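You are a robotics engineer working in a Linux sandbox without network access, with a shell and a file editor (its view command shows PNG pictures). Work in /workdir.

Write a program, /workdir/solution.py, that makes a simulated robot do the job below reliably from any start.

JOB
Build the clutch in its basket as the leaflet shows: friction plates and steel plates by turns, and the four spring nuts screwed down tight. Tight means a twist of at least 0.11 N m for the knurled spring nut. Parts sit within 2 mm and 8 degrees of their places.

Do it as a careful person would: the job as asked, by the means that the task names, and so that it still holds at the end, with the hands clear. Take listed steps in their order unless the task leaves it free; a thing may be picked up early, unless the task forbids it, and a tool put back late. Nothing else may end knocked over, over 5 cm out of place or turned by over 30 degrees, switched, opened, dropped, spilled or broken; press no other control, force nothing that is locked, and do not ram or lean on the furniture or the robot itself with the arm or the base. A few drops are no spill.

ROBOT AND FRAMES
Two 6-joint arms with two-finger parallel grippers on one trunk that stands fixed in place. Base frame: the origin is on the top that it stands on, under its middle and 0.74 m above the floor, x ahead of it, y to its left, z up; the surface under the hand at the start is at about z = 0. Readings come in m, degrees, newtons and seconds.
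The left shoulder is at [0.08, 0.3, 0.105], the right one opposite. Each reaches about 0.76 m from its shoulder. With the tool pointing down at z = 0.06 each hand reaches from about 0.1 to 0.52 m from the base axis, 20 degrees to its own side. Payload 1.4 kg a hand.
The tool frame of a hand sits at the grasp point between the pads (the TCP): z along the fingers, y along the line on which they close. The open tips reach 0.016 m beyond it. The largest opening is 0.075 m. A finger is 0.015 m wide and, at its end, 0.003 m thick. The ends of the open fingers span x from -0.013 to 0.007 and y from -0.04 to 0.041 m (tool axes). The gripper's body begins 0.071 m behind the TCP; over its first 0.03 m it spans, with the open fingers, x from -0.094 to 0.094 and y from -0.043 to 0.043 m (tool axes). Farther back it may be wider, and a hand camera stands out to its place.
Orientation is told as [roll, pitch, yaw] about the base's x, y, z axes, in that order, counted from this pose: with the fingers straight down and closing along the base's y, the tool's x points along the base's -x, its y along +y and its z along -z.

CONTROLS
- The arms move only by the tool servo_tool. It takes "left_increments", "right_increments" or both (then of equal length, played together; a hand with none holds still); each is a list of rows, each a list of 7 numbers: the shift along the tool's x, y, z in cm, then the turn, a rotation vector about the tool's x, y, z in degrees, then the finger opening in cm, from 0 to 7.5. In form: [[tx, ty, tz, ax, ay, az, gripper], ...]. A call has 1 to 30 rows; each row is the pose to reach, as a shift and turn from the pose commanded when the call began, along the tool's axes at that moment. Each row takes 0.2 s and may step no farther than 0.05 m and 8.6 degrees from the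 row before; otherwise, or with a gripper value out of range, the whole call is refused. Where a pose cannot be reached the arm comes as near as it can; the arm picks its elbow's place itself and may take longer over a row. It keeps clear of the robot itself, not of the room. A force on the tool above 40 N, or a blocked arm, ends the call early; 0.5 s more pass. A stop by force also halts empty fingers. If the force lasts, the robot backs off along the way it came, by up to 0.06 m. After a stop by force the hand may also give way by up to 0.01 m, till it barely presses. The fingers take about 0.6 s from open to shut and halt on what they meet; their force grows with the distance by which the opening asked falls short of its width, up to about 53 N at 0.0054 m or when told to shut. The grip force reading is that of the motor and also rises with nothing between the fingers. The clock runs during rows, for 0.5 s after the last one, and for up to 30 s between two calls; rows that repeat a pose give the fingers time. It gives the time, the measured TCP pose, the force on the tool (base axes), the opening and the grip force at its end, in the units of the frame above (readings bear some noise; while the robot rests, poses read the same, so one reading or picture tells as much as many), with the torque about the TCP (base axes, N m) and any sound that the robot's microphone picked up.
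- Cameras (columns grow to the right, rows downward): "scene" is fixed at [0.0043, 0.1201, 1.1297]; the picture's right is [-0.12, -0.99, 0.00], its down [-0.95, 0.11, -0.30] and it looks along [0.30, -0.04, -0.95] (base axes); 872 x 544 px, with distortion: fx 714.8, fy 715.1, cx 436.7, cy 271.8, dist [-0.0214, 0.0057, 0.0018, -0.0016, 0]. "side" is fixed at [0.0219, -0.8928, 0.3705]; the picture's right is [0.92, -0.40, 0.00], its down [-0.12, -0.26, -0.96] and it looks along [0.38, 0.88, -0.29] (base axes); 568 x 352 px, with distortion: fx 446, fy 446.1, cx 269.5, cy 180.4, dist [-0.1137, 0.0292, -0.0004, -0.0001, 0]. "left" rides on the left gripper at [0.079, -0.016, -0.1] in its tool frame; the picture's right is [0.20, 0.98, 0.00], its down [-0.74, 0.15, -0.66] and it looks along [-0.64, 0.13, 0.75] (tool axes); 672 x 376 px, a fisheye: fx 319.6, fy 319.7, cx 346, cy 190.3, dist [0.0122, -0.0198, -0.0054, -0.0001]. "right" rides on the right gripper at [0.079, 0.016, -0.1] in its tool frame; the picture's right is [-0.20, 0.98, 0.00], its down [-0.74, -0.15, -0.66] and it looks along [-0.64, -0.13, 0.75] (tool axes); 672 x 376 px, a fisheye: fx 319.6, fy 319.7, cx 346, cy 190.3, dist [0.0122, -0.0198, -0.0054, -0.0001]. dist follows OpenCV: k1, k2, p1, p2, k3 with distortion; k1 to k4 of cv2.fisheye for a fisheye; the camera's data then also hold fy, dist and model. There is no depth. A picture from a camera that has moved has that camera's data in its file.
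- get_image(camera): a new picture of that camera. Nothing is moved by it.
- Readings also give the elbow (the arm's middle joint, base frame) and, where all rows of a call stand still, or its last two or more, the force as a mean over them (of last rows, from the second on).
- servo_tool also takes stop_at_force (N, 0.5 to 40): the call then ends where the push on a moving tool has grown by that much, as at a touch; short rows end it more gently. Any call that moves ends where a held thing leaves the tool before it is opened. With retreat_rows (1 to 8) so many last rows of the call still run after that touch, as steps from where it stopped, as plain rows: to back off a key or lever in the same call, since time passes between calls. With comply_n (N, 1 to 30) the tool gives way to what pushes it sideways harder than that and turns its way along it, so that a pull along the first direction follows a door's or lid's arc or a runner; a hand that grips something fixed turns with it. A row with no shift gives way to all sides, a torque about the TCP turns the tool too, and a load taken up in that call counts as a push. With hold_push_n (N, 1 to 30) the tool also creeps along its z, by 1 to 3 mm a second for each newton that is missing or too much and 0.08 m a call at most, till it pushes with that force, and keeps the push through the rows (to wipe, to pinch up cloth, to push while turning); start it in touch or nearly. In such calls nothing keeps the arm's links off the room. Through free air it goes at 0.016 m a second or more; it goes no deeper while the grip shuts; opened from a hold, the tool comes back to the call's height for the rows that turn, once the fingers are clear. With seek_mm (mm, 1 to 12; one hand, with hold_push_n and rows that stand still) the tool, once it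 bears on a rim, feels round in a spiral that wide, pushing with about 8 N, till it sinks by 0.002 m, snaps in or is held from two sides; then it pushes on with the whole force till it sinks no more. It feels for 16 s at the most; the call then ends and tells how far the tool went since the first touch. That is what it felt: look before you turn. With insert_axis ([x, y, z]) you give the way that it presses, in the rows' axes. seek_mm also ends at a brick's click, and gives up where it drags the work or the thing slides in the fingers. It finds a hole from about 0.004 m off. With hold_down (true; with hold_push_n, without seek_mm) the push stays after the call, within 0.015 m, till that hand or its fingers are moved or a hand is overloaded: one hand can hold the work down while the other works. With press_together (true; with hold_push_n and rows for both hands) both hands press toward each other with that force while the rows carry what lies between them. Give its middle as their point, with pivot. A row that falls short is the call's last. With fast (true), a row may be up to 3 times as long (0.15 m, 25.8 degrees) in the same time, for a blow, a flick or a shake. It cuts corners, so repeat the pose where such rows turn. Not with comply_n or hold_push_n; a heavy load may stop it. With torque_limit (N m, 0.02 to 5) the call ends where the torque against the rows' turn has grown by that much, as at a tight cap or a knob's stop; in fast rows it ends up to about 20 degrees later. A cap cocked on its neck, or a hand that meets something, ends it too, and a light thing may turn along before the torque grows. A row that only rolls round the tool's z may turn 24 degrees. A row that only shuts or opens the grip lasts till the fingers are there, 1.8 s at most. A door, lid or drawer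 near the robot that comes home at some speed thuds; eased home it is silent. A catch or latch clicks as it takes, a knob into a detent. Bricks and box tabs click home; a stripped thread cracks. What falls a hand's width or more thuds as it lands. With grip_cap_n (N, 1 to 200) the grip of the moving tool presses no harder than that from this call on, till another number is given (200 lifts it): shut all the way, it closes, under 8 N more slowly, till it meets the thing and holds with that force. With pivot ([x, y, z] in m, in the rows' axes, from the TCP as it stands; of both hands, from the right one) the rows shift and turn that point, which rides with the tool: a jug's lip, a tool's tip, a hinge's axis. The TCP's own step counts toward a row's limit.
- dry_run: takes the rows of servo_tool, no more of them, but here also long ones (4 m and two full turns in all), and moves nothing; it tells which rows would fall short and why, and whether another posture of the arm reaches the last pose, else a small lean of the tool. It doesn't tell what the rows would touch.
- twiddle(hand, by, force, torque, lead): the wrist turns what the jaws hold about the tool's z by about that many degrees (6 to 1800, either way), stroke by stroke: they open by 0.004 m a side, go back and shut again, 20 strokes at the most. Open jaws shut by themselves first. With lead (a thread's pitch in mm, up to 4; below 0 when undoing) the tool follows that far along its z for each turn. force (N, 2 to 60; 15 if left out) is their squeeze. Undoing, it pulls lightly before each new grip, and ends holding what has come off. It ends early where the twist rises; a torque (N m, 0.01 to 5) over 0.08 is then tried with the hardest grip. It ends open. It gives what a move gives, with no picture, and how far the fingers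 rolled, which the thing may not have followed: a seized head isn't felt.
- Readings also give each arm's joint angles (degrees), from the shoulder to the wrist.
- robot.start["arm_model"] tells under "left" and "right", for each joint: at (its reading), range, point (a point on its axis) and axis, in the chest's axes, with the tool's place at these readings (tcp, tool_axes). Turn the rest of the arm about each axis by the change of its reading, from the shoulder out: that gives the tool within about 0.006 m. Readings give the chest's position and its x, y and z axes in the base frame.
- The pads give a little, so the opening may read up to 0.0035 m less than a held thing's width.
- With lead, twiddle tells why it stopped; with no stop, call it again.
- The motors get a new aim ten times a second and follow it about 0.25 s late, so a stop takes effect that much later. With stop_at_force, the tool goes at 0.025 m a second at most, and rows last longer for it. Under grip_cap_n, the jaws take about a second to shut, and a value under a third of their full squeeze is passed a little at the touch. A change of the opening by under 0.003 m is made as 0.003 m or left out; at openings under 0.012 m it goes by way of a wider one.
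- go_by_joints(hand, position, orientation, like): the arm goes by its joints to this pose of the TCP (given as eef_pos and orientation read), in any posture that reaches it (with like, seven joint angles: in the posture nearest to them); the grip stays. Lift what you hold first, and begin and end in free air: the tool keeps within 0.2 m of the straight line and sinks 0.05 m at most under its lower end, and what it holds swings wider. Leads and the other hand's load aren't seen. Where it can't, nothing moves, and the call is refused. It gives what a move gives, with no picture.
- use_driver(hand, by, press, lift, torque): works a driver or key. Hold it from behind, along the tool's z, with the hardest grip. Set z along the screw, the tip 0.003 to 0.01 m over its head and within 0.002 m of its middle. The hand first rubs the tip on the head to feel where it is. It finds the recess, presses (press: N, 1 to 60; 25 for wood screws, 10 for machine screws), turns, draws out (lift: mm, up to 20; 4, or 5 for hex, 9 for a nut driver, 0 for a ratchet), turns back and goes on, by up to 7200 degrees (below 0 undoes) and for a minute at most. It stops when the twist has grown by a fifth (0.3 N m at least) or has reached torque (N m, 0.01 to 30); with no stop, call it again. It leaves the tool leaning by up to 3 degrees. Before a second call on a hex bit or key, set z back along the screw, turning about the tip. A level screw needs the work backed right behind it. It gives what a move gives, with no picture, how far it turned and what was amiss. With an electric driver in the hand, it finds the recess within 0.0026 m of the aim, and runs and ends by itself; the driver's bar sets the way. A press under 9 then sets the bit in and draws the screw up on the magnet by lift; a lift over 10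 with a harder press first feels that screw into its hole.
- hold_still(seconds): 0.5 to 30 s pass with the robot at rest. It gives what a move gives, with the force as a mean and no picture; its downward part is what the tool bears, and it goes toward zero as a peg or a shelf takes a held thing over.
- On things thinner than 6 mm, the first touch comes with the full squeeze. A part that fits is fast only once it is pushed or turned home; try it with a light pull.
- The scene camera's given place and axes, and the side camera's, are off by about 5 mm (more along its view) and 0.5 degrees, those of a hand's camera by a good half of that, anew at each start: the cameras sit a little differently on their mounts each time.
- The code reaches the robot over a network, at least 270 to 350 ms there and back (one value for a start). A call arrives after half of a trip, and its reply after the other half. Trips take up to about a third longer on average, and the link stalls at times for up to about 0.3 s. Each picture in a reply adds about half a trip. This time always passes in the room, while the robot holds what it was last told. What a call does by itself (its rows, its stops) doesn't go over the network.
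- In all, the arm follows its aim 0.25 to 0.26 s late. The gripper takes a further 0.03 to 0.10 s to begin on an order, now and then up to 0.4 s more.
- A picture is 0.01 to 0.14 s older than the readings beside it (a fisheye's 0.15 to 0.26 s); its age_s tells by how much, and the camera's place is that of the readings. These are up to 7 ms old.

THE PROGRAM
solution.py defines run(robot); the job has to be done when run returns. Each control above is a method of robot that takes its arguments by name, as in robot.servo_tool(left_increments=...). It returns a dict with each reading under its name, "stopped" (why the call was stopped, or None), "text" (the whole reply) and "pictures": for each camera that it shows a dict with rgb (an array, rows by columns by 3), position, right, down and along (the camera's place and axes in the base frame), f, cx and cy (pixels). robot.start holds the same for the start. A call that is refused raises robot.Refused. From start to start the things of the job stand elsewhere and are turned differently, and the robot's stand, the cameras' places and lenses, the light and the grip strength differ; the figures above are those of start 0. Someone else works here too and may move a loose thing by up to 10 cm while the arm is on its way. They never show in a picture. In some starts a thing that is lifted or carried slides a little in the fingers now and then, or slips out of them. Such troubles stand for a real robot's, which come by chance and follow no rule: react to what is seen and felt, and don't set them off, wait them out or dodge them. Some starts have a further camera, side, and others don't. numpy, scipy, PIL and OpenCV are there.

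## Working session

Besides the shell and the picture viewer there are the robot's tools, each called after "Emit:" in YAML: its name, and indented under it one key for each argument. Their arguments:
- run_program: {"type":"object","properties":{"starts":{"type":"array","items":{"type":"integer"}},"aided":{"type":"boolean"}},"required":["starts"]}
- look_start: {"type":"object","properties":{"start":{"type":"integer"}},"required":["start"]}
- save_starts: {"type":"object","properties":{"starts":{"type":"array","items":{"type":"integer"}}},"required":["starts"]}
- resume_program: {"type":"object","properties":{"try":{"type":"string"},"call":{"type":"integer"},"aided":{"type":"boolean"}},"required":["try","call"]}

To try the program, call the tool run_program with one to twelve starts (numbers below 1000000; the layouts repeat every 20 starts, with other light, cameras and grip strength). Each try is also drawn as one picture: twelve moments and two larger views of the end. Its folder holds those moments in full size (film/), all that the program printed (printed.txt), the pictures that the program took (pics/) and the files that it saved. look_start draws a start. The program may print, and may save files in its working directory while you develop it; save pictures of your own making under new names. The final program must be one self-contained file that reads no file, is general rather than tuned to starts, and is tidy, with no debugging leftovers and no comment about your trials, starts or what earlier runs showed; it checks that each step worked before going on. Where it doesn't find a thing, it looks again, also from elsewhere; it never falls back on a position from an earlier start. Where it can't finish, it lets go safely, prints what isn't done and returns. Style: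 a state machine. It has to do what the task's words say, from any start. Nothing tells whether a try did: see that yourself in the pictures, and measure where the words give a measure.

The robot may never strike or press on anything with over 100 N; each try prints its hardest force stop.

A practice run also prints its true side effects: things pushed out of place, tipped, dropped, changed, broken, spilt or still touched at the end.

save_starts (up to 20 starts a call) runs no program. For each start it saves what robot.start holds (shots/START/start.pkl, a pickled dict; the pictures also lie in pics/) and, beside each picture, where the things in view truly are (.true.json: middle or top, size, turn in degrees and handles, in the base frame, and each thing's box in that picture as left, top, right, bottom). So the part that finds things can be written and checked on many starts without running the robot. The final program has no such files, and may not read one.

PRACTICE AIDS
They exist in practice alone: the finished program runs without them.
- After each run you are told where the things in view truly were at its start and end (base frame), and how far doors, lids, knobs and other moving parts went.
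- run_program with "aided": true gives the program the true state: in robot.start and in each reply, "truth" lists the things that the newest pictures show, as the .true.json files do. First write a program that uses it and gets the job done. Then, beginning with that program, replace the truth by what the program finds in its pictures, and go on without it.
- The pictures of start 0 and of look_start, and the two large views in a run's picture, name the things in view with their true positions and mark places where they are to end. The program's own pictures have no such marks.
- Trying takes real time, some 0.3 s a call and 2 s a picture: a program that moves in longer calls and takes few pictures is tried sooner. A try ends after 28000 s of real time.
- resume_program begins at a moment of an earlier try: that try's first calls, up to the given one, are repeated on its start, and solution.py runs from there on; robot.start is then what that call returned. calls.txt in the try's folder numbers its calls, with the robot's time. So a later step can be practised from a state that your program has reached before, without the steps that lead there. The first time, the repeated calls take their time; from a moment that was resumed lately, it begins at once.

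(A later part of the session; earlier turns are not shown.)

```bash
cd /workdir; cat src/g_world.py src/h_scene.py src/d_kin.py
```

```text
from f_calib import *


# ---------------------------------------------------------------- the things on the bench

class Kind:
    """period: the turn that leaves it the same, 0 if round; rest: its origin's height when it stands."""

    def __init__(self, name, shape, colour=None, count=1, period=360, rest=0.0):
        self.name, self.shape, self.colour, self.count = name, shape, colour, count
        self.period, self.rest = period * DEG, rest
        rims = [(around(tube[3], 0, 12 if tube[3] < 20 else 24) + tube[:2], z) for tube in shape.tubes for z in tube[4:6]]
        hull = [np.insert(rim, 2, z, 1) for rim, z in rims]
        signs = np.stack(np.meshgrid(*[(-1, 1)] * 3), -1).reshape(-1, 3)
        self.hull = np.vstack(hull + [middle + half * signs for middle, half in shape.blocks])
        self.size = norm(self.hull).max()
        self.radius = norm(self.hull[:, :2]).max()


BASKET = Kind("basket", basket_shape(), "grey", period=180)
HUB = Kind("hub", hub_shape(), "grey", period=90)
FRICTION = Kind("friction plate", friction_shape(), "brown", 4, 60)
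STEEL = Kind("steel plate", steel_shape(), "grey", 3, 30)
PRESSURE = Kind("pressure plate", pressure_shape(), "red", period=90)
SPACER = Kind("spacer", bush_shape(9.6, 16, 4), "brass", 1, 0, 4)
BEARING = Kind("bearing", bush_shape(3.85, 12.9, 6, (6.4, 10.3)), "grey", 1, 0, 6)
PIN = Kind("pin", pin_shape(), "grey", 1, 0, 13)
SPRING = Kind("spring", bush_shape(5.85, 8, 11.25, rounded=1.2), "blue", 4, 0, 11.1)
NUT = Kind("nut", bush_shape(3.15, 9.8, 6, sunk=1.0), "brass", 4, 0, 6)
LEAFLET = Kind("leaflet", leaflet_shape())
TRAYS = {side: Kind("tray", tray_shape(side)) for side in (1, -1)}
FITTINGS = {side: Kind("fittings", fittings_shape(side)) for side in (1, -1)}
PLATES = FRICTION, STEEL
LARGE, SMALL = (HUB, PRESSURE, *PLATES), (SPRING, SPACER, NUT, BEARING, PIN)


class Thing:
    """close: a hand's camera has measured it; seen: where the scene camera last had it."""

    def __init__(self, kind, pose):
        self.kind, self.pose = kind, pose
        self.close, self.seen = False, pose[:3, 3]

    @property
    def at(self):
        return self.pose[:3, 3]

    def distance(self, points):
        if self.kind in SMALL and not self.close:
            return np.maximum(norm((points - self.at)[..., :2]) - self.kind.size, points[..., 2] - TRAY_TOP - 2 * self.kind.size)
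        return self.kind.shape.distance((points - self.at) @ self.pose[:3, :3])

    def bounds(self):
        if self.kind in SMALL:
            return self.at - 2 * self.kind.size, self.at + 2 * self.kind.size
        hull = carry(self.pose, self.kind.hull)
        return hull.min(0) - 1, hull.max(0) + 1


def gaps(things, points, reach, slack=0.0):
    """The least distance of each set of points from the bench and from each thing, up to reach."""
    found = [(points[..., 2] - slack).min(-1)]
    slack = np.broadcast_to(slack, points.shape[:-1])
    first, last = points.reshape(-1, 3).min(0), points.reshape(-1, 3).max(0)
    for thing in things:
        low, high = thing.bounds() + np.array([[-1], [1]]) * (reach + slack.max())
        if (low < last).all() and (high > first).all():
            near = ((points > low) & (points < high)).all(-1)
            distances = np.full(near.shape, float(reach))
            distances[near] = thing.distance(points[near]) - slack[near]
            found.append(distances.min(-1))
    return np.minimum(found, reach)


def stands(arms):
    """The arms' feet and the camera's pole."""
    s = Shape()
    for arm in arms:
        s.tube(0, 50, 0, 400, arm.chain.base[:2])
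        s.block((*arm.chain.base[:2], 0), (38, 103, 6))
    s.tube(0, 54, 0, 20)
    s.tube(0, 36, 0, 700)
    return Thing(Kind("stand", s), level())


def hiders(things):
    return [(thing.kind.shape, thing.pose) for thing in things]
from g_world import *


# ---------------------------------------------------------------- searching the scene camera's picture

CELL = 2.0
FIELD = np.stack(np.meshgrid(np.arange(0, 780, CELL), np.arange(-640, 640, CELL), 15, indexing="ij"), -1)[:, :, 0]
BANDS = {  # colour, inner and outer radius, weight
    BASKET: [("grey", 0, 74, 0.7), ("blue", 66, 100, 2.0), ("grey", 110, 122, -0.5)],
    HUB: [("grey", 0, 51, 1.0), ("grey", 58, 68, -0.7)],
    PRESSURE: [("red", 0, 51, 1.0), ("red", 58, 66, -0.7)],
    FRICTION: [("brown", 43, 53, 1.0), ("brown", 30, 39, -0.7), ("brown", 57, 64, -0.7)],
    STEEL: [("grey", 43, 52, 1.0), ("grey", 0, 34, -0.8), ("grey", 57, 63, -0.5)]}
FLAT = np.array([8, 8, 0.5, 0.005, 0.005, 0.1])  # how far a level thing may stray in a fit


class Scene:
    """A picture of the whole bench; what has been found in it is struck out."""

    def __init__(self, picture, correction, arms):
        self.view = View(picture)
        self.view.pose = self.view.pose @ correction
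        self.grid = self.view.pixels(FIELD).astype(np.float32)
        self.open = np.zeros(self.view.free.shape, np.uint8)
        cv2.fillPoly(self.open, [self.grid[[15, 15, -15, -15], [0, -1, -1, 0]].astype(np.int32)], 1)
        ball = np.array([[x, y, z] for x in (-1, 1) for y in (-1, 1) for z in (-1, 1)])
        for arm in arms:
            tool, joints, _ = arm.chain.pose(arm.q, axes=True)
            self.strike(joints[0] + ball * [40, 105, 0] - joints[0, 2] * Z)
            links = [joints[0] * [1, 1, 0], *joints[1:5]]
            for a, b in zip(links, links[1:]):
                self.strike(np.vstack([a + ball * [42, 42, 25], b + ball * [42, 42, 25]]))
            self.strike(carry(tool, np.vstack(hand_points(arm.width))))
        self.strike(np.vstack([np.c_[around(58, 0, 12), np.full(12, z)] for z in (0, 25)]))

    def realigned(self, seen, true):
        """The change of the camera's pose that shows the true places where things were seen."""
        pixels, change, spread = self.view.pixels(np.array(seen)), np.zeros(6), np.r_[[8] * 3, [0.012] * 3]
        for attempt in range(8):
            trials = self.view.pose @ from_twist(change + np.vstack([np.zeros(6), np.diag(spread) * 1e-3]))
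            misses = (self.view.lens(carry(inv(trials), np.array(true))) - pixels).reshape(7, -1) / 0.6
            slope = (misses[1:] - misses[0]) * 1e3
            weighed = slope / (1 + misses[0] ** 2 / 9 * (attempt > 0))
            change -= spread * np.linalg.solve(weighed @ slope.T + np.eye(6), weighed @ misses[0] + change / spread)
        return from_twist(change)

    def strike(self, points, grow=1):
        hull = cv2.convexHull(self.view.pixels(points).round().astype(np.int32))
        cv2.fillConvexPoly(self.open, hull, 0)
        cv2.polylines(self.open, [hull], True, 0, grow)

    def strike_thing(self, thing):
        if thing.kind in PLATES:
            rim = self.view.pixels(carry(thing.pose, np.c_[around(48, 0, 36), np.ones(36)]))
            cv2.polylines(self.open, [rim.round().astype(np.int32)], True, 0, 15)
            for tab in around(57, 0, 6) if thing.kind is FRICTION else []:
                self.strike(carry(thing.pose, np.c_[tab + around(8, 0, 8), np.ones(8)]))
        else:
            self.strike(carry(thing.pose, thing.kind.hull[:8] if thing.kind is LEAFLET else thing.kind.hull), 3)

    def plan(self, colour, struck=True):
        """A colour's map, seen from straight above."""
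        return cv2.remap(self.view.colour(colour) * (self.open if struck else 1), self.grid, None, cv2.INTER_LINEAR)

    def match(self, kind, guesses, radius, spread=FLAT, others=()):
        fits = [fit(kind.shape, T, [self.view], spread, (3, 2, 2, 1.5, 1.5), others)
                for T in scan(kind.shape, guesses, self.view, radius, 2, others)]
        return max(fits, key=lambda found: found.score, default=Fit(guesses[0]))

    def leaflet(self):
        grey, best = self.plan("grey", False), (-np.inf,)
        ahead, aside = np.mgrid[-30:31, -125:126] * CELL
        for yaw in np.arange(-20, 21, 4) * DEG:
            x, y = ahead * np.cos(yaw) + aside * np.sin(yaw), aside * np.cos(yaw) - ahead * np.sin(yaw)
            depth = np.minimum(x, 208 + 0.15 * x - np.abs(y))
            bands = [(low < depth) & (depth < low + 12) for low in (0, -12)]
            scores = cv2.filter2D(grey, -1, bands[0] / bands[0].sum() - bands[1] / bands[1].sum())
            best = max(best, (scores.max(), yaw, scores.argmax()))
        foot = self.view.ground(self.grid.reshape(-1, 2)[best[2]], 0)[0]
        guesses = [level(*foot, best[1] + turn * DEG) @ frame(about(Y, LEAFLET_LEAN)) for turn in (-2, 0, 2)]
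        return Thing(LEAFLET, self.match(LEAFLET, guesses, 8, [5, 8, 3, 0.01, 0.08, 0.03]).pose) if best[0] > 0.4 else None

    def large(self, kind, count):
        """The best matches for a large part, by colour first and then by its edges."""
        radii, scores = norm(np.moveaxis(np.mgrid[-62:63, -62:63], 0, -1)) * CELL, 0
        for colour, inner, outer, weight in BANDS[kind]:
            band = (inner <= radii) & (radii < outer)
            scores = scores + cv2.filter2D(self.plan(colour), -1, band * weight / band.sum())
        found = []
        while len(found) < count and scores.max() > 0.45:
            index = np.unravel_index(scores.argmax(), scores.shape)
            scores[norm(FIELD - FIELD[index]) < 30] = 0
            base = RAIL_TOP * (kind not in (BASKET, HUB))
            x, y, _ = self.view.ground(self.grid[index], base + kind.hull[:, 2].max() / 5)[0]
            guesses = level(x, y, base, np.arange(0, kind.period, 6 * DEG))
            best = self.match(kind, guesses, 8, LOOSE * [1, 1, 0.1, 1, 1, 1] if kind is PRESSURE else FLAT)
            found.append(Thing(kind, best.pose))
            self.strike_thing(found[-1])
        return found

    def tray(self, side, plates):
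        """A tray's pose, from the square that its plates lie on and then from its own edges."""
        cells = np.c_[around(PITCH / 2 ** 0.5, 45, 4), np.zeros(4)]
        spots = np.array([plate.at * [1, 1, 0] for plate in plates])
        poses = np.array([level(*spot, yaw) @ level(*-cell)
                          for spot in spots for cell in cells for yaw in np.arange(-30, 30) * DEG])
        misses = spots[:, None] - carry(poses, cells)[:, None]
        best = (np.minimum(norm(misses).min(2), 15) ** 2).sum(1).argmin()
        return shifted(poses[best], misses[best][norm(misses[best]) < 15].mean(0))

    def patches(self, kind, colour, least):
        """The patches of a colour: how unlike a small part on bare wood each is, its place and its outline."""
        share = self.view.colour(colour) * self.open
        if colour == "grey":
            share = share * (cv2.dilate(self.view.colour("blue") * self.open, np.ones((5, 5))) < 0.8)
        for contour in cv2.findContours((share > least).astype(np.uint8), cv2.RETR_EXTERNAL, cv2.CHAIN_APPROX_NONE)[0]:
            if len(contour) >= 8:
                rim = self.view.ground(contour[:, 0], TRAY_TOP + 5)
                centre, sides, _ = cv2.minAreaRect(rim[:, :2].astype(np.float32))
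                at = np.r_[centre, TRAY_TOP + 5]
                probes = self.view.pixels(at + np.vstack([0 * Z, np.c_[around(kind.size + 8, 0, 24), np.zeros(24)]]))
                probes = tuple(np.clip(probes.round().astype(int), 0, self.view.size - 1).T[::-1])
                wood = np.maximum(self.view.colour("wood")[probes], 0.7 * (self.open[probes] == 0))[1:].mean()
                light, hollow = self.view.tone[probes].mean(1), share[probes][0] < 0.6
                miss = abs(min(sides) + 1 - 2 * kind.radius) + max(0, max(sides) - 2 * kind.size) + 14 * max(0, 0.8 - wood)
                miss += 4 * (hollow if kind is PIN else colour != kind.colour and not hollow)
                yield miss + 3 * (colour == "grey" and light[0] > 0.95 * np.median(light[1:])), at, rim

    def small(self, kind, count, middle, blanks):
        """The likeliest places of a small part, near the middle of the work and off the blanks, where a closer
        look has found nothing. From straight above, a spring is a pale ring."""
        trials = [(kind.colour, 0.5, 0), (kind.colour, 0.2, 2), (kind.colour, 0.8, 2)] + [("grey", 0.5, 4)] * (kind is SPRING)
        ranked = [(miss + doubt + max(0, norm(at - middle) - 480) / 10 + 5 * sum(norm((at - blank)[:2]) < 15 for blank in blanks), at, rim)
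                  for colour, least, doubt in trials for miss, at, rim in self.patches(kind, colour, least)]
        found = []
        for miss, at, rim in sorted(ranked, key=lambda item: item[0]):
            if miss < 8.5 and len(found) < count and all(norm(at - thing.at) > 14 for thing in found):
                self.strike(rim, 3)
                found.append(Thing(kind, level(*at)))
        return found
from a_geom import *


# ---------------------------------------------------------------- kinematics

class Chain:
    """One arm's joints: turn of the base, three pitches, the wrist's swing and its roll."""

    def __init__(self, model, chest):
        used = [0, 1, 3, 4, 5, 6]
        points = (np.array(model["point"])[used] + chest) * 1000
        axes = unit(np.array(model["axis"])[used])
        tool = frame(Rot.from_matrix(np.array(model["tool_axes"]).T).as_matrix(),
                     (np.array(model["tcp"]) + chest) * 1000)
        wrist = points[5] + axes[5] * ((points[4] - points[5]) @ axes[5])
        self.base = np.r_[points[0, :2], points[1, 2]]
        self.shoulder = norm(points[1] - self.base)
        self.links = norm(np.diff([*points[1:4], wrist], axis=0))
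        self.hand = (tool[:3, 3] - wrist) @ tool[:3, :3]
        q = self.joints(tool)
        sign = np.sign((self.pose(q, axes=True)[2] * axes).sum(1))
        spans = (np.array(model["range"]) - np.array(model["at"])[:, None])[used] * DEG
        self.low, self.high = np.sort(q[:, None] + sign[:, None] * spans).T

    def pose(self, q, axes=False):
        """The tool's pose; with axes, also a point on each joint's axis and its direction."""
        turn = about(Z, q[..., 0])
        pitch = np.cumsum(q[..., 1:4], -1)
        links = self.links[:, None] * np.stack([np.cos(pitch), 0 * pitch, -np.sin(pitch)], -1)
        plane = np.concatenate([0 * links[..., :1, :], np.cumsum(links, -2)], -2) + self.shoulder * X
        points = plane @ np.swapaxes(turn, -1, -2) + self.base
        fore = turn @ about(Y, pitch[..., 2] - np.pi / 2)
        R = fore @ about(X, q[..., 4]) @ about(Z, q[..., 5]) @ DOWN
        T = frame(R, points[..., 3, :] + R @ self.hand)
        if not axes:
            return T
        points = points[..., [0, 0, 1, 2, 3, 3], :]
        points[..., 0, :] = self.base
        side = turn[..., 1]
        return T, points, np.stack([turn[..., 2], side, side, side, fore[..., 0], -R[..., 2]], -2)

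    def joints(self, T):
        """Joint angles for a pose, elbow up; out of reach, the arm comes out straight."""
        wrist = T[..., :3, 3] - T[..., :3, :3] @ self.hand - self.base
        turn = np.arctan2(wrist[..., 1], wrist[..., 0])
        M = about(Z, -turn) @ T[..., :3, :3] @ DOWN
        pitch = np.arctan2(M[..., 0, 2], M[..., 2, 2]) + np.pi / 2
        upper, lower, last = self.links
        out = norm(wrist[..., :2]) - self.shoulder - last * np.cos(pitch)
        drop = -wrist[..., 2] - last * np.sin(pitch)
        elbow = np.arccos(np.clip((out ** 2 + drop ** 2 - upper ** 2 - lower ** 2) / (2 * upper * lower), -1, 1))
        lift = np.arctan2(drop, out) - np.arctan2(lower * np.sin(elbow), upper + lower * np.cos(elbow))
        return np.stack([turn, lift, elbow, pitch - lift - elbow, -np.arcsin(np.clip(M[..., 1, 2], -1, 1)),
                         np.arctan2(M[..., 1, 0], M[..., 1, 1])], -1)

    def weight(self, q):
        """The rough torque that the arm's own weight puts on each joint, N m."""
        T, points, axes = self.pose(q, axes=True)
        ends = np.concatenate([points[..., 1:5, :], T[..., None, :3, 3]], -2)
        middles = (ends[..., 1:, :] + ends[..., :-1, :]) / 2
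        borne = np.triu(np.ones((4, 4)))[[0, 0, 1, 2, 3, 3]] * [1.5, 1.0, 0.5, 0.9]
        moment = borne @ middles - borne.sum(1)[:, None] * points
        return (np.cross(moment, -9.8e-3 * Z) * axes).sum(-1)

    def margin(self, q):
        return np.minimum(q - self.low, self.high - q).min(-1)
```

```bash
cd /workdir; cat src/e_arm.py src/k_clutch.py
```

```text
from c_view import *
from d_kin import *


# ---------------------------------------------------------------- moving an arm

STICK = np.array([0.2, 0.52, 0.33, 0.2, 0.33, 0.26]) * DEG  # lag of a moving joint, from friction
ROW_SHIFT, ROW_TURN = 32.0, 7.0 * DEG
OPEN = 75.0


class Arm:
    """Takes true poses, and makes up for the errors of the readings and for the joints' friction.

    errors: shift and turn of the base (6), zero offsets (6) and give under weight (6) of the
    joints, shift of the fingers (3), shift and turn of the camera on its mount (6).
    """

    def __init__(self, robot, side):
        self.robot, self.side = robot, side
        self.sign = 1 if side == "left" else -1
        self.chain = Chain(robot.start["arm_model"][side], np.array(robot.start["chest position"]))
        self.errors = np.zeros(27)
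        self.sag = np.zeros(6)
        self.grip = OPEN
        self.barred = []  # postures in which the arm would meet the robot itself
        self.read(robot.start)
        self.mount = inv(self.chain.pose(self.q)) @ camera_frame(robot.start["pictures"][side])
        self.command, self.sure = None, False

    def read(self, reply):
        turn = Rot.from_euler("xyz", reply[self.side + "_orientation"], degrees=True).as_matrix()
        self.q = self.chain.joints(frame(turn @ DOWN, np.array(reply[self.side + "_eef_pos"]) * 1000))
        self.width = reply[self.side + "_gripper_width"] * 1000
        self.reply = reply

    def footing(self, errors):
        return frame(p=self.chain.base) @ from_twist(errors[..., :6]) @ frame(p=-self.chain.base)

    def pose(self, q=None, errors=None):
        q = self.q if q is None else q
        errors = self.errors if errors is None else errors
        true = q + errors[..., 6:12] + errors[..., 12:18] * self.chain.weight(q)
        return self.footing(errors) @ self.chain.pose(true) @ frame(p=errors[..., 18:21])

    def eye(self, errors=None):
        """The camera's pose in the tool's frame."""
        return self.mount @ from_twist((self.errors if errors is None else errors)[..., 21:])

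    def joints(self, T):
        true = self.chain.joints(inv(self.footing(self.errors)) @ T @ frame(p=-self.errors[18:21])) - self.errors[6:12]
        return true - self.errors[12:18] * self.chain.weight(true)

    def eased(self, T):
        """Leans the tool outward about its grasp point as far as the wrist and the elbow need."""
        for _ in range(6):
            q = self.joints(T)
            excess = np.maximum(q[..., 3] - self.chain.high[3] + 4 * DEG, 0.3 * (28 * DEG - q[..., 2])).clip(0)
            T = frame(rotation(-excess[..., None] * about(Z, q[..., 0])[..., 1]) @ T[..., :3, :3], T[..., :3, 3])
        return T

    def strain(self, T):
        """What it costs to come near the joints' ends or a barred posture; infinite beyond them."""
        q = self.joints(T)
        margin = np.minimum(self.chain.margin(q), 0.4 * (q[..., 2] - 24 * DEG)) / DEG
        for posture in self.barred:
            margin = np.minimum(margin, 0.2 * norm(q - posture) / DEG)
        return np.where(margin > 2.5, np.maximum(8 - margin, 0) ** 2 / 60, np.inf)

    def rejoin(self):
        """Gives the arm a known command again; only in free air."""
        goal = self.eased(self.chain.pose(self.q))
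        angles = Rot.from_matrix(goal[:3, :3] @ DOWN).as_euler("xyz", degrees=True)
        self.read(self.robot.go_by_joints(hand=self.side, position=(goal[:3, 3] / 1000).tolist(),
                                          orientation=angles.tolist()))
        self.command, self.sure = goal, True

    def rows(self, commands):
        steps, last = to_twist(inv(self.command) @ commands), np.zeros(3)
        for turn in steps[:, 3:]:  # turns run on smoothly beyond half a circle
            last = turn[:] = min(turn, turn - 2 * np.pi * unit(turn), key=lambda vector: norm(vector - last))
        rows = np.c_[steps[:, :3] / 10, steps[:, 3:] / DEG, np.full(len(commands), self.grip / 10)]
        return {self.side + "_increments": rows.tolist()}

    def falls_short(self, poses):
        """For each of up to 30 true poses on a way, whether the robot's own check finds it out of reach."""
        text = self.robot.dry_run(**self.rows(self.chain.pose(self.joints(poses) + self.sag)))["text"]
        numbers = re.findall(r"\d+", "".join(re.findall(r"fall short: row ([\d, ]+)", text)))
        return np.isin(np.arange(len(poses)) + 1, np.array(numbers, int))

    def play(self, commands, **options):
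        """Sends poses as rows; tells whether they all ran."""
        for first in range(0, len(commands), 30):
            part = commands[first:first + 30]
            self.read(self.robot.servo_tool(**self.rows(part), **options))
            self.command = part[-1]
            if self.reply["stopped"] or "out of reach" in self.reply["text"]:
                self.command, self.sure = self.chain.pose(self.q), False
                return False
            lag = to_twist(inv(self.command) @ self.chain.pose(self.q))
            if norm(lag[:3]) > 28 or norm(lag[3:]) > 6 * DEG:
                return False
        return True

    def follow(self, path, free=True, pace=1.0, rest=2, **options):
        """Moves through true poses; in free air the lag that is left teaches the joints' sag."""
        before = self.q
        wanted = np.vstack([before, self.joints(np.reshape(path, (-1, 4, 4)))])
        poses = self.chain.pose(wanted)
        legs = to_twist(inv(poses[:-1]) @ poses[1:])
        length = np.r_[0, np.cumsum(np.maximum(norm(legs[:, :3]) / ROW_SHIFT, norm(legs[:, 3:]) / ROW_TURN) + 1e-6)]
        count = int(np.ceil(length[-1] / pace))
        marks = np.r_[0, 0.3, np.arange(1, count + 1), count + 0.5, count + 0.8] / (count + 0.8) * length[-1]
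        wanted = np.stack([np.interp(marks, length, column) for column in wanted.T], 1)
        lead, leads = np.zeros(6), []
        for step in np.diff(wanted, axis=0):
            lead = np.clip(lead + step / (0.12 * DEG), -1, 1)
            leads.append(lead)
        commands = np.clip(wanted[1:] + self.sag + STICK * leads, self.chain.low + 0.3 * DEG, self.chain.high - 0.3 * DEG)
        commands = np.vstack([commands] + [commands[-1]] * rest)
        if not self.play(self.chain.pose(commands), **options):
            return False
        if free and rest:
            lag = commands[-1] - self.q
            moved = np.abs(self.q - before) > 0.15 * DEG
            self.sag = np.where(moved, self.sag + 0.6 * (lag - STICK * lead - self.sag),
                                np.clip(self.sag, lag - STICK, lag + STICK)).clip(-2.5 * DEG, 2.5 * DEG)
        return True

    def set_grip(self, opening, rows=4, **options):
        self.grip = float(np.clip(opening, 0, OPEN))
        return self.play(np.array([self.command] * rows), **options)
from i_close import *


# ---------------------------------------------------------------- the clutch

THREAD = 6.0  # how far over its seat a nut rests on the stud before it is screwed down


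class Step:
    """A part and its seat on the basket. entry: the height over the seat at which it starts to engage;
    drops: the heights over the seat at which it may be let go; tolerance: how well it must be lined up."""

    def __init__(self, kind, seat, entry, drops, drop_cost, tolerance):
        self.kind, self.seat, self.entry = kind, seat, entry
        self.drops, self.drop_cost, self.tolerance = np.array(drops, float), drop_cost, tolerance
        self.rides = kind not in (SPACER, FRICTION)
        self.highest = int(entry - 4 * (kind is STEEL))


def leaflet_steps():
    steps = [Step(SPACER, level(z=36), 37, [1, 8, 15, 22, 28], 0.03, 1.2),
             Step(HUB, level(z=40), 30, [1, 6], 0.2, 1.0)]
    height = 44.5
    for kind in (FRICTION, STEEL) * 3 + (FRICTION,):
        steps.append(Step(kind, level(z=height), 70 - height, np.arange(70, 80) - height, 0.1, 0.8))
        height += 3 if kind is FRICTION else 2
    steps += [Step(PRESSURE, level(z=62.8), 41, [1, 6, 10, 14, 18, 22], 0.06, 1.0),
              Step(BEARING, level(z=86.8), 6, [0.5, 2], 0.3, 0.8),
              Step(PIN, level(z=92.8), 13, [0.5, 3, 6], 0.15, 0.6)]
    steps += [Step(SPRING, level(*post, 82), 33, [1, 6, 11, 16], 0.05, 1.0) for post in POSTS]
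    return steps + [Step(NUT, level(*post, 101), 9, [THREAD], 0, 0.7) for post in POSTS]


STEPS = leaflet_steps()
BORE = Shape()  # the bearing's inner ring, which the pin's head covers
BORE.ring(3.85, 0, 20)
BORE.ring(6.4, 0, 20)


class Clutch:
    """What is built so far. The hub, with all that rides on it, turns freely about the shaft by twist."""

    def __init__(self, basket):
        self.basket, self.parts, self.twist = basket, [], 0.0

    @property
    def step(self):
        return STEPS[len(self.parts)]

    def seat(self, step):
        return self.basket.pose @ level(yaw=self.twist * step.rides) @ step.seat

    def turn_to(self, twist):
        self.twist = twist
        for part, step in zip(self.parts, STEPS):
            part.pose, part.close = self.seat(step), True

    def add(self, part):
        self.parts.append(part)
        self.turn_to(self.twist)

    def hiders(self, offset):
        return [(part.kind.shape, offset @ part.pose) for part in [self.basket] + self.parts]

    def register(self, view, load=()):
        """Finds the basket and the hub's twist in a picture; gives what takes their poses to the hand's frame."""
        found = measure_large(BASKET, varied(self.basket.pose, (-4, 0, 4)), view, 9, hiders(self.parts) + list(load))
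        if found.score < 0.3:
            raise Trouble("the basket is not to be made out")
        offset, rotor = found.pose @ inv(self.basket.pose), Shape()
        for step in STEPS[1:len(self.parts)]:
            if step.rides:
                rotor.join(step.kind.shape, step.seat[:3, 3])
        if not len(rotor.points):
            return offset
        others = self.hiders(offset)[:1] + list(load)
        guesses = found.pose @ level(yaw=self.twist + np.arange(-24, 25, 2) * DEG)
        guess = max(guesses, key=lambda T: view.likeness(rotor, T, others))
        turned = fit(rotor, guess, [view], [0.1, 0.1, 0.1, 0.001, 0.001, 0.05], (3, 2, 1.5, 1.5), others)
        if turned.score > 0.3 and turned.count > 40:
            self.turn_to(yaw_of(inv(found.pose) @ turned.pose))
        return offset

    def find_due(self, view):
        """Looks for the part that is due at and over its seat; gives the seat and the fit, in the hand's frame."""
        kind = self.step.kind
        offset = self.register(view, [(kind.shape, self.seat(self.step))] if kind in (HUB, *PLATES) else [])
        seat, others = offset @ self.seat(self.step), self.hiders(offset)
        if kind in LARGE:
            turns = np.arange(-kind.period / 2, kind.period / 2, 5 * DEG) / DEG
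            guesses = varied(seat, range(0, self.step.highest, 4), (0,), (0, 7, 14)) + varied(seat, [self.step.highest], turns)
            astray = measure_large(kind, guesses, view, 3, others, [3, 3, 3, 0.05, 0.05, 0.05])
            seated = measure_large(kind, varied(seat, turns=(-2, 0, 2)), view, 1.5, others, [1, 1, 1, 0.01, 0.01, 0.03])
            return seat, seated if seated.score > astray.score - 0.03 else astray
        fits = [fit(kind.shape, seat @ level(z=rise), [view], [0.3, 0.3, 3, 0.02, 0.02, 0.001], (3, 2, 2, 1.5), others)
                for rise in range(0, 13, 2)]
        found = max(fits, key=lambda found: found.score)
        if tint(kind, found.pose, view) < 0.25 or kind is PIN and view.likeness(BORE, seat) > 0.16:
            found.score = 0.0
        return seat, found
```

```bash
cd /workdir; cat src/i_close.py; cat dev/trace.py; cat dev/st.py
```

```text
from h_scene import *


# ---------------------------------------------------------------- measuring with a hand's camera

GOOD = 0.4  # the score of a fit that can be trusted
FLIP = frame(about(X, np.pi))
SPIRAL = np.arange(90) + 0.5
AXES = about(Z, SPIRAL * 2.39996)[..., 0] * np.sqrt(1 - (1 - SPIRAL / 45) ** 2)[:, None] + Z * (1 - SPIRAL / 45)[:, None]


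def in_sight(thing, view, share=0.4):
    return (norm(thing.at - view.pose[:3, 3]) < 290
            and len(view.outline(thing.kind.shape, thing.pose)[0]) > share * len(thing.kind.shape.points))


def varied(T, rises=(0,), turns=(0,), tilts=(0,)):
    """Poses near one; the angles are in degrees."""
    leans = [frame(about(axis, tilt * DEG)) for tilt in tilts for axis in np.c_[around(1, 0, 6), np.zeros(6)][:6 if tilt else 1]]
    return [shifted(T, Z * rise) @ lean @ level(yaw=turn * DEG) for rise in rises for turn in turns for lean in leans]


def measure_large(kind, guesses, view, radius, others=(), spread=LOOSE):
    """The best fit of a part near some guessed poses."""
    fits = [fit(kind.shape, T, [view], spread, others=others) for T in scan(kind.shape, guesses, view, radius, 1.5, others)]
    best = max(fits, key=lambda found: found.score, default=Fit(guesses[0]))
    return fit(kind.shape, best.pose, [view], spread, (3, 2, 1.5), others)


def explained(kind, view, pixels, things):
    """Which of these pixels may owe a small part's colour to the things that are known."""
    points = view.ground(pixels, np.arange(110, -1, -2.5))
    shaded, alike = np.zeros(points.shape[:2], bool), np.zeros(points.shape[:2], bool)
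    for thing in things:
        low, high = thing.bounds()
        near = ((points > low - 2) & (points < high + 2)).all(-1)
        if thing.kind is BASKET and kind.colour == "blue":
            alike[near] |= (thing.distance(points[near]) < 1) & (points[near][:, 2] < 11)
        elif thing.kind is PRESSURE:
            shaded[near] |= thing.distance(points[near]) < 0
        elif thing.kind.colour == kind.colour or kind.colour == "grey" and thing.kind in (FRICTION, LEAFLET):
            alike[near] |= thing.distance(points[near]) < 1.5
    return (alike & (np.cumsum(shaded, 0) == 0)).any(0)


def find_blobs(kind, near, view, things, reach):
    """The outlines of patches of a small part's colour, the nearest to a point first."""
    mask = view.colour(kind.colour) > 0.5
    if kind.colour == "grey":
        mask &= cv2.dilate(view.colour("blue"), np.ones((7, 7))) < 0.8
    centre, scale = view.pixels(near), view.focal[0] / norm(near - view.pose[:3, 3])
    rows, columns = np.indices(mask.shape)
    close = np.hypot(columns - centre[0], rows - centre[1]) < (reach + 2.5 * kind.size) * scale
    mask &= close
    if mask.any():
        mask[mask] = ~explained(kind, view, np.c_[columns[mask], rows[mask]], things)
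    light, blobs = view.tone.mean(-1), []
    for patches in (mask, mask & (light < 0.93 * np.median(light[close]))) if mask.any() else ():
        patches = cv2.morphologyEx(patches.astype(np.uint8), cv2.MORPH_CLOSE, np.ones((3, 3)))
        patches = cv2.morphologyEx(patches, cv2.MORPH_OPEN, np.ones((3, 3)))
        for contour in cv2.findContours(patches, cv2.RETR_EXTERNAL, cv2.CHAIN_APPROX_NONE)[0]:
            hull = cv2.convexHull(contour)
            size = np.sqrt(cv2.contourArea(hull) / np.pi) / scale / kind.radius
            if 0.6 < size < 1.9 and norm(centroid(hull) - centre) < (reach + 0.7 * kind.size) * scale:
                blobs.append(hull)
        if blobs:
            break
    return sorted(blobs, key=lambda hull: norm(centroid(hull) - centre))


def centroid(hull):
    moments = cv2.moments(hull.astype(np.float32))
    return np.array([moments["m10"], moments["m01"]]) / (moments["m00"] + 1e-9)


def overlap(kind, T, view, blob):
    """How well a pose's silhouette covers a blob; bright steel mirrors the wood, so its blob is smaller."""
    hull = cv2.convexHull(view.pixels(carry(T, kind.hull)).astype(np.float32))
    common = cv2.intersectConvexConvex(hull, blob.astype(np.float32))[0]
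    spare = (cv2.contourArea(hull) - common) * (0.25 if kind.colour == "grey" else 1)
    return common / (cv2.contourArea(blob) + spare)


def tint(kind, T, view):
    """How much of a small part's silhouette has its colour."""
    inside = np.zeros_like(view.free)
    cv2.fillConvexPoly(inside, cv2.convexHull(view.pixels(carry(T, kind.hull)).round().astype(np.int32)), 1)
    return (view.colour(kind.colour) * inside).sum() / ((inside * view.free).sum() + 1)


def fuse(fits, floor):
    """The mean of several fits of a round part, each weighed by what it knows."""
    first, normal, pull = fits[0].pose, 0, 0
    for found in fits:
        turn = np.kron(np.eye(2), first[:3, :3].T @ found.pose[:3, :3])
        scale = whitener(found.information, floor) @ turn.T
        relative = inv(first) @ found.pose
        normal = normal + scale.T @ scale
        pull = pull + scale.T @ scale @ to_twist(frame(tipped(relative[:3, 2]), relative[:3, 3]))
    return first @ from_twist(np.linalg.solve(normal, pull))


def measure_small(kind, near, views, things, reach=14):
    """A small part's pose, however it lies, from pictures taken from different sides; things: what is fixed nearby."""
    others = hiders(thing for thing in things if thing.kind in (BASKET, *LARGE) and norm(thing.at - near) < 150)
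    blobs = [(view, blob) for view in views for blob in find_blobs(kind, near, view, things, reach)[:1]]
    if len(blobs) < 2:
        return Fit(level(*near))
    normal, pull = np.eye(3) / 100, near / 100
    for view, blob in blobs:
        across = np.eye(3) - np.outer(*[view.rays(centroid(blob))[0]] * 2)
        normal, pull = normal + across, pull + across @ view.pose[:3, 3]
    middle = np.linalg.solve(normal, pull)
    axes = np.vstack([Z, np.c_[around(1, 0, 24), np.zeros(24)][:24 if kind is PIN else 12], AXES[:90 if kind is PIN else 45]])
    rises = (0, -9) if kind is PIN else (0,)  # often only the pin's head shows as grey
    rated = []
    for T in [frame(tipped(axis), middle + rise * axis) for axis in axes for rise in rises]:
        poses = [(scan(kind.shape, [T], view, 4, 1, others) or [T])[0] for view, _ in blobs]
        rated.append((sum(overlap(kind, pose, view, blob) + view.likeness(kind.shape, pose, others)
                          for pose, (view, blob) in zip(poses, blobs)), poses))
    best = Fit(level(*near))
    for _, poses in rated[:len(rises)] + sorted(rated[len(rises):], key=lambda item: -item[0])[:5]:
        for lean in (0.15, 0.02):
            fits = [fit(kind.shape, pose, [view], [3, 3, 3, lean, lean, 0.01], (3, 2, 2, 1.5), others)
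                    for pose, (view, _) in zip(poses, blobs)]
            if any(found.information is None for found in fits):
                break
            T = fuse(fits, [0.7] * 3 + [0.03] * 3)
            poses = [frame(T[:3, :3], found.pose[:3, 3]) for found in fits]
        else:
            score = np.mean([found.score * overlap(kind, found.pose, view, blob) ** 0.7 for found, (view, blob) in zip(fits, blobs)])
            best = max(best, Fit(T, score + 0.03 * (abs(wrap(tilt_of(T), 90 * DEG)) < 8 * DEG)), key=lambda found: found.score)
    return best


def resting(kind, T, trays):
    """Sets a measured small part down on the surface under it, squarely if it stands or lies."""
    axis = T[:3, 2] * (-1 if kind is not PIN and T[2, 2] < 0 else 1)
    tilt, heading = np.arccos(np.clip(axis[2], -1, 1)), np.arctan2(axis[1], axis[0])
    if abs(wrap(tilt, 90 * DEG)) < 8 * DEG:
        tilt -= wrap(tilt, 90 * DEG)
    T = level(*T[:3, 3], heading) @ frame(about(Y, tilt))
    lowest = carry(T, kind.hull)[:, 2].min()
    on_tray = min(tray.distance(T[:3, 3] * [1, 1, 0]) for tray in trays)
    floors = [z for z, there in ((0, on_tray > -8), (TRAY_TOP, on_tray < 6)) if there]
    rise = min((z - lowest for z in floors), key=abs)
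    return shifted(T, Z * rise * (abs(rise) < 5.5))
# ======== development only ========
import pickle, base64, zlib, time as _time, traceback
np.set_printoptions(suppress=True,linewidth=200,precision=1)
KINDS={k.name:k for k in (BASKET,LEAFLET,*LARGE,*SMALL)}; KINDS.update({'tray%d'%s:TRAYS[s] for s in TRAYS}); KINDS.update({'fit%d'%s:FITTINGS[s] for s in TRAYS})
KEYS={id(k):n for n,k in KINDS.items()}
class Proxy:
    def __init__(s,r,n=0): s.r,s.n,s.t,s.start,s.Refused,s.pics=r,n,0,r.start,r.Refused,0
    def __getattr__(s,name):
        def call(**k):
            s.n+=1; a=getattr(s.r,name)(**k); s.t=a.get('time',s.t)
            if a.get('stopped') or 'sound' in a or name in('twiddle',): say('    [%d %s] %s | %s'%(s.n,name,a.get('stopped'),a.get('sound')))
            if name=='dry_run' and 'short' in a['text']: say('    [%d dry] %s'%(s.n,a['text'][:120]))
            if 'left_eef_pos' in a and name!='dry_run':
                side=k.get('hand') or ('left' if 'left_increments' in k else 'right'); g=lambda n:a[side+'_'+n]
                CALLS.append('%d t%.1f %s %s %s r%d g%.2f %s %s w %.1f ff %.0f F %s M %s %s'%(s.n,s.t,NOW.get('state'),name[:5],side[0],len(k.get(side+'_increments',[])),k.get(side+'_increments',[[0]])[-1][-1],np.array(g('eef_pos'))*1e3,g('orientation'),g('gripper_width')*1e3,g('finger_force'),g('wrist_force'),g('torque'),a['text'] if name=='twiddle' else ''))
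            return a
        return call
def encode(job):
    table={}
    def enc(o):
        if id(o) in KEYS: return ('K',KEYS[id(o)])
        if isinstance(o,Proxy): return ('R',)
        if isinstance(o,(View,Scene)): return ('V',None)
        if isinstance(o,(list,dict,tuple)) or hasattr(o,'__dict__'):
            if id(o) not in table:
                table[id(o)]=None; keep.append(o)
                table[id(o)]=(('list',[enc(v) for v in o]) if isinstance(o,(list,tuple)) else ('dict',{k:enc(v) for k,v in o.items() if k not in('pictures','truth')}) if isinstance(o,dict)
                    else (type(o).__name__,{k:enc(v) for k,v in o.__dict__.items() if k not in('grips','steps')}))
            return ('O',id(o))
        return ('V',o)
    keep=[]; root=enc(job); return pickle.dumps((root,table))
def decode(data,robot):
    root,table=pickle.loads(data); made={}
    def dec(e):
        if e[0]=='K': return KINDS[e[1]]
        if e[0]=='R': return robot
        if e[0]=='V': return e[1]
        if e[1] not in made:
            c,body=table[e[1]]
            if c=='list': o=made[e[1]]=[]; o+=[dec(v) for v in body]
            elif c=='dict': o=made[e[1]]={}; o.update({k:dec(v) for k,v in body.items()})
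            else: o=made[e[1]]=object.__new__(globals()[c]); o.__dict__.update({k:dec(v) for k,v in body.items()})
        return made[e[1]]
    job=dec(root); job.grips=all_grips()
    for k,v in dict(setbacks=0,blanks=[],calibrated=True,retries=0).items(): job.__dict__.setdefault(k,v)
    for h in job.hands: h.__dict__.setdefault('barred',[]); h.__dict__.setdefault('bays',[np.array([20,h.sign*540,170.])])
    return job
CALLS=[]; LINES=[]; FITS=[]; VIEWS=[]; STATES=[]; NOW={}
def say(*a): LINES.append(' '.join(map(str,a)))
_View=View.__init__
def _init(s,p):
    _View(s,p); s.no=len(VIEWS); VIEWS.append(dict({k:v for k,v in p.items() if k!='rgb'},call=NOW['robot'].n,state=NOW.get('state'),png=cv2.imencode('.png',p['rgb'])[1]))
View.__init__=_init
def _note(view,kind,f,guess,others=()):
    VIEWS[view.no].update(pose=view.pose,q=getattr(view,'q',None),width=getattr(view,'width',None),eye=view.arm.eye() if hasattr(view,'arm') else None)
    FITS.append((view.no,KEYS[id(kind)],f.pose,f.score,guess,[(next((n for n,k in KINDS.items() if k.shape is s),None),T) for s,T in others]))
_ml,_ms=measure_large,measure_small
def measure_large(kind,guesses,view,radius,others=(),spread=LOOSE):
    guess=guesses[len(guesses)//2]; f=_ml(kind,guesses,view,radius,others,spread); _note(view,kind,f,guess,others); d=to_twist(inv(guess)@f.pose)
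    if NOW['state']!='calibrate': say('    v%d %s %.2f n%d d %s %s'%(view.no,kind.name[:8],f.score,f.count,f.pose[:3,3]-guess[:3,3],d[3:]/DEG))
    return f
def measure_small(kind,near,views,*a,**k):
    f=_ms(kind,near,views,*a,**k)
    for v in views: _note(v,kind,f,level(*near))
    say('    v%d %s %.2f at %s tilt %.0f'%(views[0].no,kind.name,f.score,f.pose[:3,3],tilt_of(f.pose)/DEG)); return f
_fd=Clutch.find_due
def _find_due(s,view):
    seat,f=_fd(s,view); d=to_twist(inv(seat)@f.pose); _note(view,s.step.kind,f,seat,s.hiders(seat@inv(s.seat(s.step))))
    say('    DUE v%d %s %.2f n%d'%(view.no,s.step.kind.name,f.score,f.count),d[:3],d[3:]/DEG,'twist %.1f'%(s.twist/DEG)); return seat,f
Clutch.find_due=_find_due
_sink=Hand.sink
def _logsink(s,goal,slack):
    n=NOW['robot'].n; r=_sink(s,goal,slack); say('    sink',r,'lag %.1f of %.1f'%(s.pose()[2,3]-goal[2,3],slack),'calls %d'%(NOW['robot'].n-n)); return r
Hand.sink=_logsink
_arrive=Hand.arrive
def _logarrive(s,goal,*a):
    n=NOW['robot'].n; _arrive(s,goal,*a); say('    arrive',(NOW['robot'].n-n+1)//2,s.pose()[:3,3]-goal[:3,3])
Hand.arrive=_logarrive
_play=Arm.play
def _logplay(s,c,**k):
    r=_play(s,c,**k); CALLS[-1]+=' LAG %s q %s sag %s'%(c[-1,:3,3]-s.chain.pose(s.q)[:3,3],(s.chain.joints(c[-1])-s.q)/DEG,s.sag/DEG); return r
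Arm.play=_logplay
def _lean(T): return np.arccos(np.clip(-T[2,2],-1,1))/DEG
def _wrap(name):
    inner=getattr(Job,name)
    def state(self):
        r=NOW['robot']; NOW['state']=name; nb=len(self.built) if self.clutch else 0; STATES.append((r.n,name,nb,zlib.compress(encode(self)))); t0=_time.process_time()
        say('%d t%.0f %s'%(r.n,r.t,name), (self.step.kind.name+' #%d'%nb) if name=='choose' else '')
        if name=='choose' and nb>=STOP_AT: return None
        try: nxt=inner(self)
        except (Trouble,r.Refused) as e: say('  TROUBLE',e); raise
        except Exception: say('  TROUBLE',traceback.format_exc()); raise
        h=getattr(self,'hand',None)
        if name=='plan' and self.move and self.move.arm: m=self.move; say('    %s %s cost %.1f at %s tilt %.0f lean %.0f/%.0f goal z %.0f gap %.0f held %s %.0fs'%(m.arm.side,'final' if self.final else 'ASIDE',m.cost,m.pick[:3,3],tilt_of(m.pick)/DEG,_lean(m.pick@m.grip),_lean(m.goal@m.grip),m.goal[2,3],m.gap,inv(m.grip)[:3,3],_time.process_time()-t0))
        if name in('pick','align','study_load') and h.load: say('    width %.1f held %s'%(h.width,h.held[:3,3]))
        if name=='lower': say('    drop %.1f'%self.drop)
        if name=='screw': say('    turned %.0f stops %d sweep %.0f'%(self.turned/DEG,self.stops,-self.stroke[1][-1]/DEG))
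        return nxt
    state.__name__=name; setattr(Job,name,state)
import re as _re
for _n in STATE_NAMES: _wrap(_n)
def run(robot):
    r=NOW['robot']=Proxy(robot,RESUME[0] if RESUME else 0)
    try:
        if RESUME:
            job=decode(zlib.decompress(base64.b64decode(RESUME[2])),r); NOW['state']=RESUME[1]
            if 'experiment' in globals(): experiment(job)
            else: job.run(getattr(job,RESUME[1]))
        elif 'experiment' in globals(): NOW['state']='exp'; experiment(Job(r))
        else: job=Job(r); job.run(job.set_out)
    except Exception: say(traceback.format_exc()); print(traceback.format_exc()[-700:])
    print('t %.0f cpu %.0f'%(r.t,_time.process_time()))
    open('moves.txt','w').write('\n'.join(CALLS)+'\n'); open('trace.txt','w').write('\n'.join(LINES)+'\n'); pickle.dump(dict(fits=FITS,views=VIEWS,states=STATES),open('trace.pkl','wb'))
"""load a run's own solution and its states"""
import sys,pickle,zlib,glob,types
def module(run):
    m=types.ModuleType('sol'); src=open(f'/workdir/runs/{run}/solution.py').read(); exec(compile(src,'sol','exec'),m.__dict__); return m
def states(run,m=None):
    m=m or module(run); D=pickle.load(open(f'/workdir/runs/{run}/trace.pkl','rb'))
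    return m,D,[(n,name,nb,(lambda z=z: m.decode(zlib.decompress(z),None))) for n,name,nb,z in D['states']]
```

```bash
cd /workdir; grep -n "choose nut" runs/027_start37/trace.txt | head; awk '/choose nut #18/{f=1} f' runs/027_start37/trace.txt | cut -c1-170 | head -70
```

```text
535:869 t1622 choose nut #17
651:1054 t2118 choose nut #18
1054 t2118 choose nut #18
1054 t2118 inspect 
    v174 nut 0.00 at [ 356.3 -119.8   14. ] tilt 0
    v174 nut 0.58 at [ 353.9 -118.3   16.4] tilt 1
    v174 nut 0.73 at [361.4 -75.6  16.4] tilt 1
1062 t2131 plan 
    right final cost 0.7 at [ 353.9 -118.3   15. ] tilt 0 lean 10/10 goal z 107 gap 6 held [ 2. -0. 12.] 2s
1066 t2131 pick 
    v176 nut 0.60 n84 d [ 1.1 -1.2  0.2] [-0.2 -1.3 -0. ]
    arrive 1 [1.2 0.3 0.1]
    width 18.8 held [ 2.2 -0.  11.9]
1074 t2151 study_load 
    v177 nut 0.59 n49 d [-0.1  0.4  0.7] [-0.1 -2.   0. ]
    v177 nut 0.58 n49 d [-0.2  0.5  0.5] [-0.1 -2.1 -0. ]
    width 18.8 held [ 1.7  0.  11.3]
1075 t2151 align 
    v178 nut 0.44 n47 d [-0.1 -0.3  0.2] [-0.1  0.5  0. ]
    v178 nut 0.45 n49 d [-0.1 -0.1  0.1] [-0.   0.3 -0. ]
    v178 basket 0.69 n271 d [ 1.7 -0.7  1. ] [-0.1  0.2 -0.2]
    v179 nut 0.57 n47 d [-0.1 -0.5  0.6] [-0.2 -0.4  0. ]
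    v179 nut 0.56 n49 d [-0.1 -0.3  0.5] [-0.1 -0.6 -0. ]
    v179 basket 0.68 n266 d [ 1.6 -0.7  1. ] [-0.1  0.1 -0.2]
    width 18.8 held [ 2.1  0.1 10.6]
1085 t2169 lower 
    drop 6.0
1085 t2169 catch_thread 
    v180 basket 0.72 n262 d [0.3 0.1 0.2] [-0.1  0.2  0. ]
    DUE v180 nut 0.48 n47 [-0.1  0.   7. ] [-0.1 -0.8  0. ] twist 1.4
1089 t2182 release 
1091 t2187 reach_nut 
1095 t2197 screw 
    v181 basket 0.68 n199 d [ 0.5 -0.1  0.3] [-0.2  0.3 -0.1]
    DUE v181 nut 0.57 n84 [ 0.1 -0.2  5.1] [ 0.7 -0.5  0. ] twist 0.7
    arrive 2 [-0.9 -0.6 -1. ]
    turned 150 stops 0 sweep 150
1105 t2225 screw 
    v182 basket 0.68 n243 d [0.2 0.3 0.9] [-0.2  0.1  0.2]
    DUE v182 nut 0.60 n67 [-0.1  0.1  4.9] [-0.1 -0.1 -0. ] twist 0.3
    arrive 1 [ 0.5  0.4 -1.2]
    turned 300 stops 0 sweep 150
1113 t2250 screw 
    v183 basket 0.65 n230 d [-0.1  0.   1. ] [-0.2  0.2  0.2]
    DUE v183 nut 0.65 n83 [-0.2  0.1  4.4] [ 0.4  0.1 -0. ] twist 0.5
    arrive 1 [ 1.   0.  -1.2]
    turned 450 stops 0 sweep 150
1121 t2275 screw 
    v184 basket 0.68 n240 d [0.1 0.1 1. ] [-0.2  0.1  0.1]
    DUE v184 nut 0.57 n72 [-0.2  0.   3.8] [-0.1 -0.2 -0. ] twist -0.1
    arrive 2 [ 0.2  0.6 -0.5]
    turned 600 stops 0 sweep 150
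1131 t2302 screw 
    v185 basket 0.68 n244 d [-0.2 -0.1  1.1] [-0.2  0.1  0.2]
    DUE v185 nut 0.60 n83 [-0.2  0.   3.5] [-0.3 -0.1 -0. ] twist 0.0
    arrive 1 [ 0.8 -0.1 -0.7]
    turned 750 stops 0 sweep 150
1139 t2325 screw 
    v186 basket 0.68 n230 d [ 0.3 -0.1  1.2] [-0.2  0.2  0.1]
    DUE v186 nut 0.60 n84 [-0.2 -0.   2.9] [ 0.2 -0.3 -0. ] twist -0.3
    arrive 1 [ 0.5 -0.4 -0.9]
    turned 900 stops 0 sweep 150
1147 t2348 screw 
    v187 basket 0.67 n225 d [ 0.1 -0.2  1. ] [-0.2  0.2  0.1]
    DUE v187 nut 0.61 n83 [-0.2  0.   2.5] [ 0.3 -0.2 -0. ] twist -0.3
    arrive 1 [ 0.7 -0.5 -1.2]
    turned 1050 stops 0 sweep 150
1155 t2372 screw 
    v188 basket 0.66 n246 d [-0.1  0.2  0.9] [-0.2  0.1  0.2]
    DUE v188 nut 0.59 n71 [-0.2  0.   2. ] [-0.2 -0.1 -0. ] twist -0.4
    arrive 2 [0.8 0.6 1.8]
    turned 1200 stops 0 sweep 150
```

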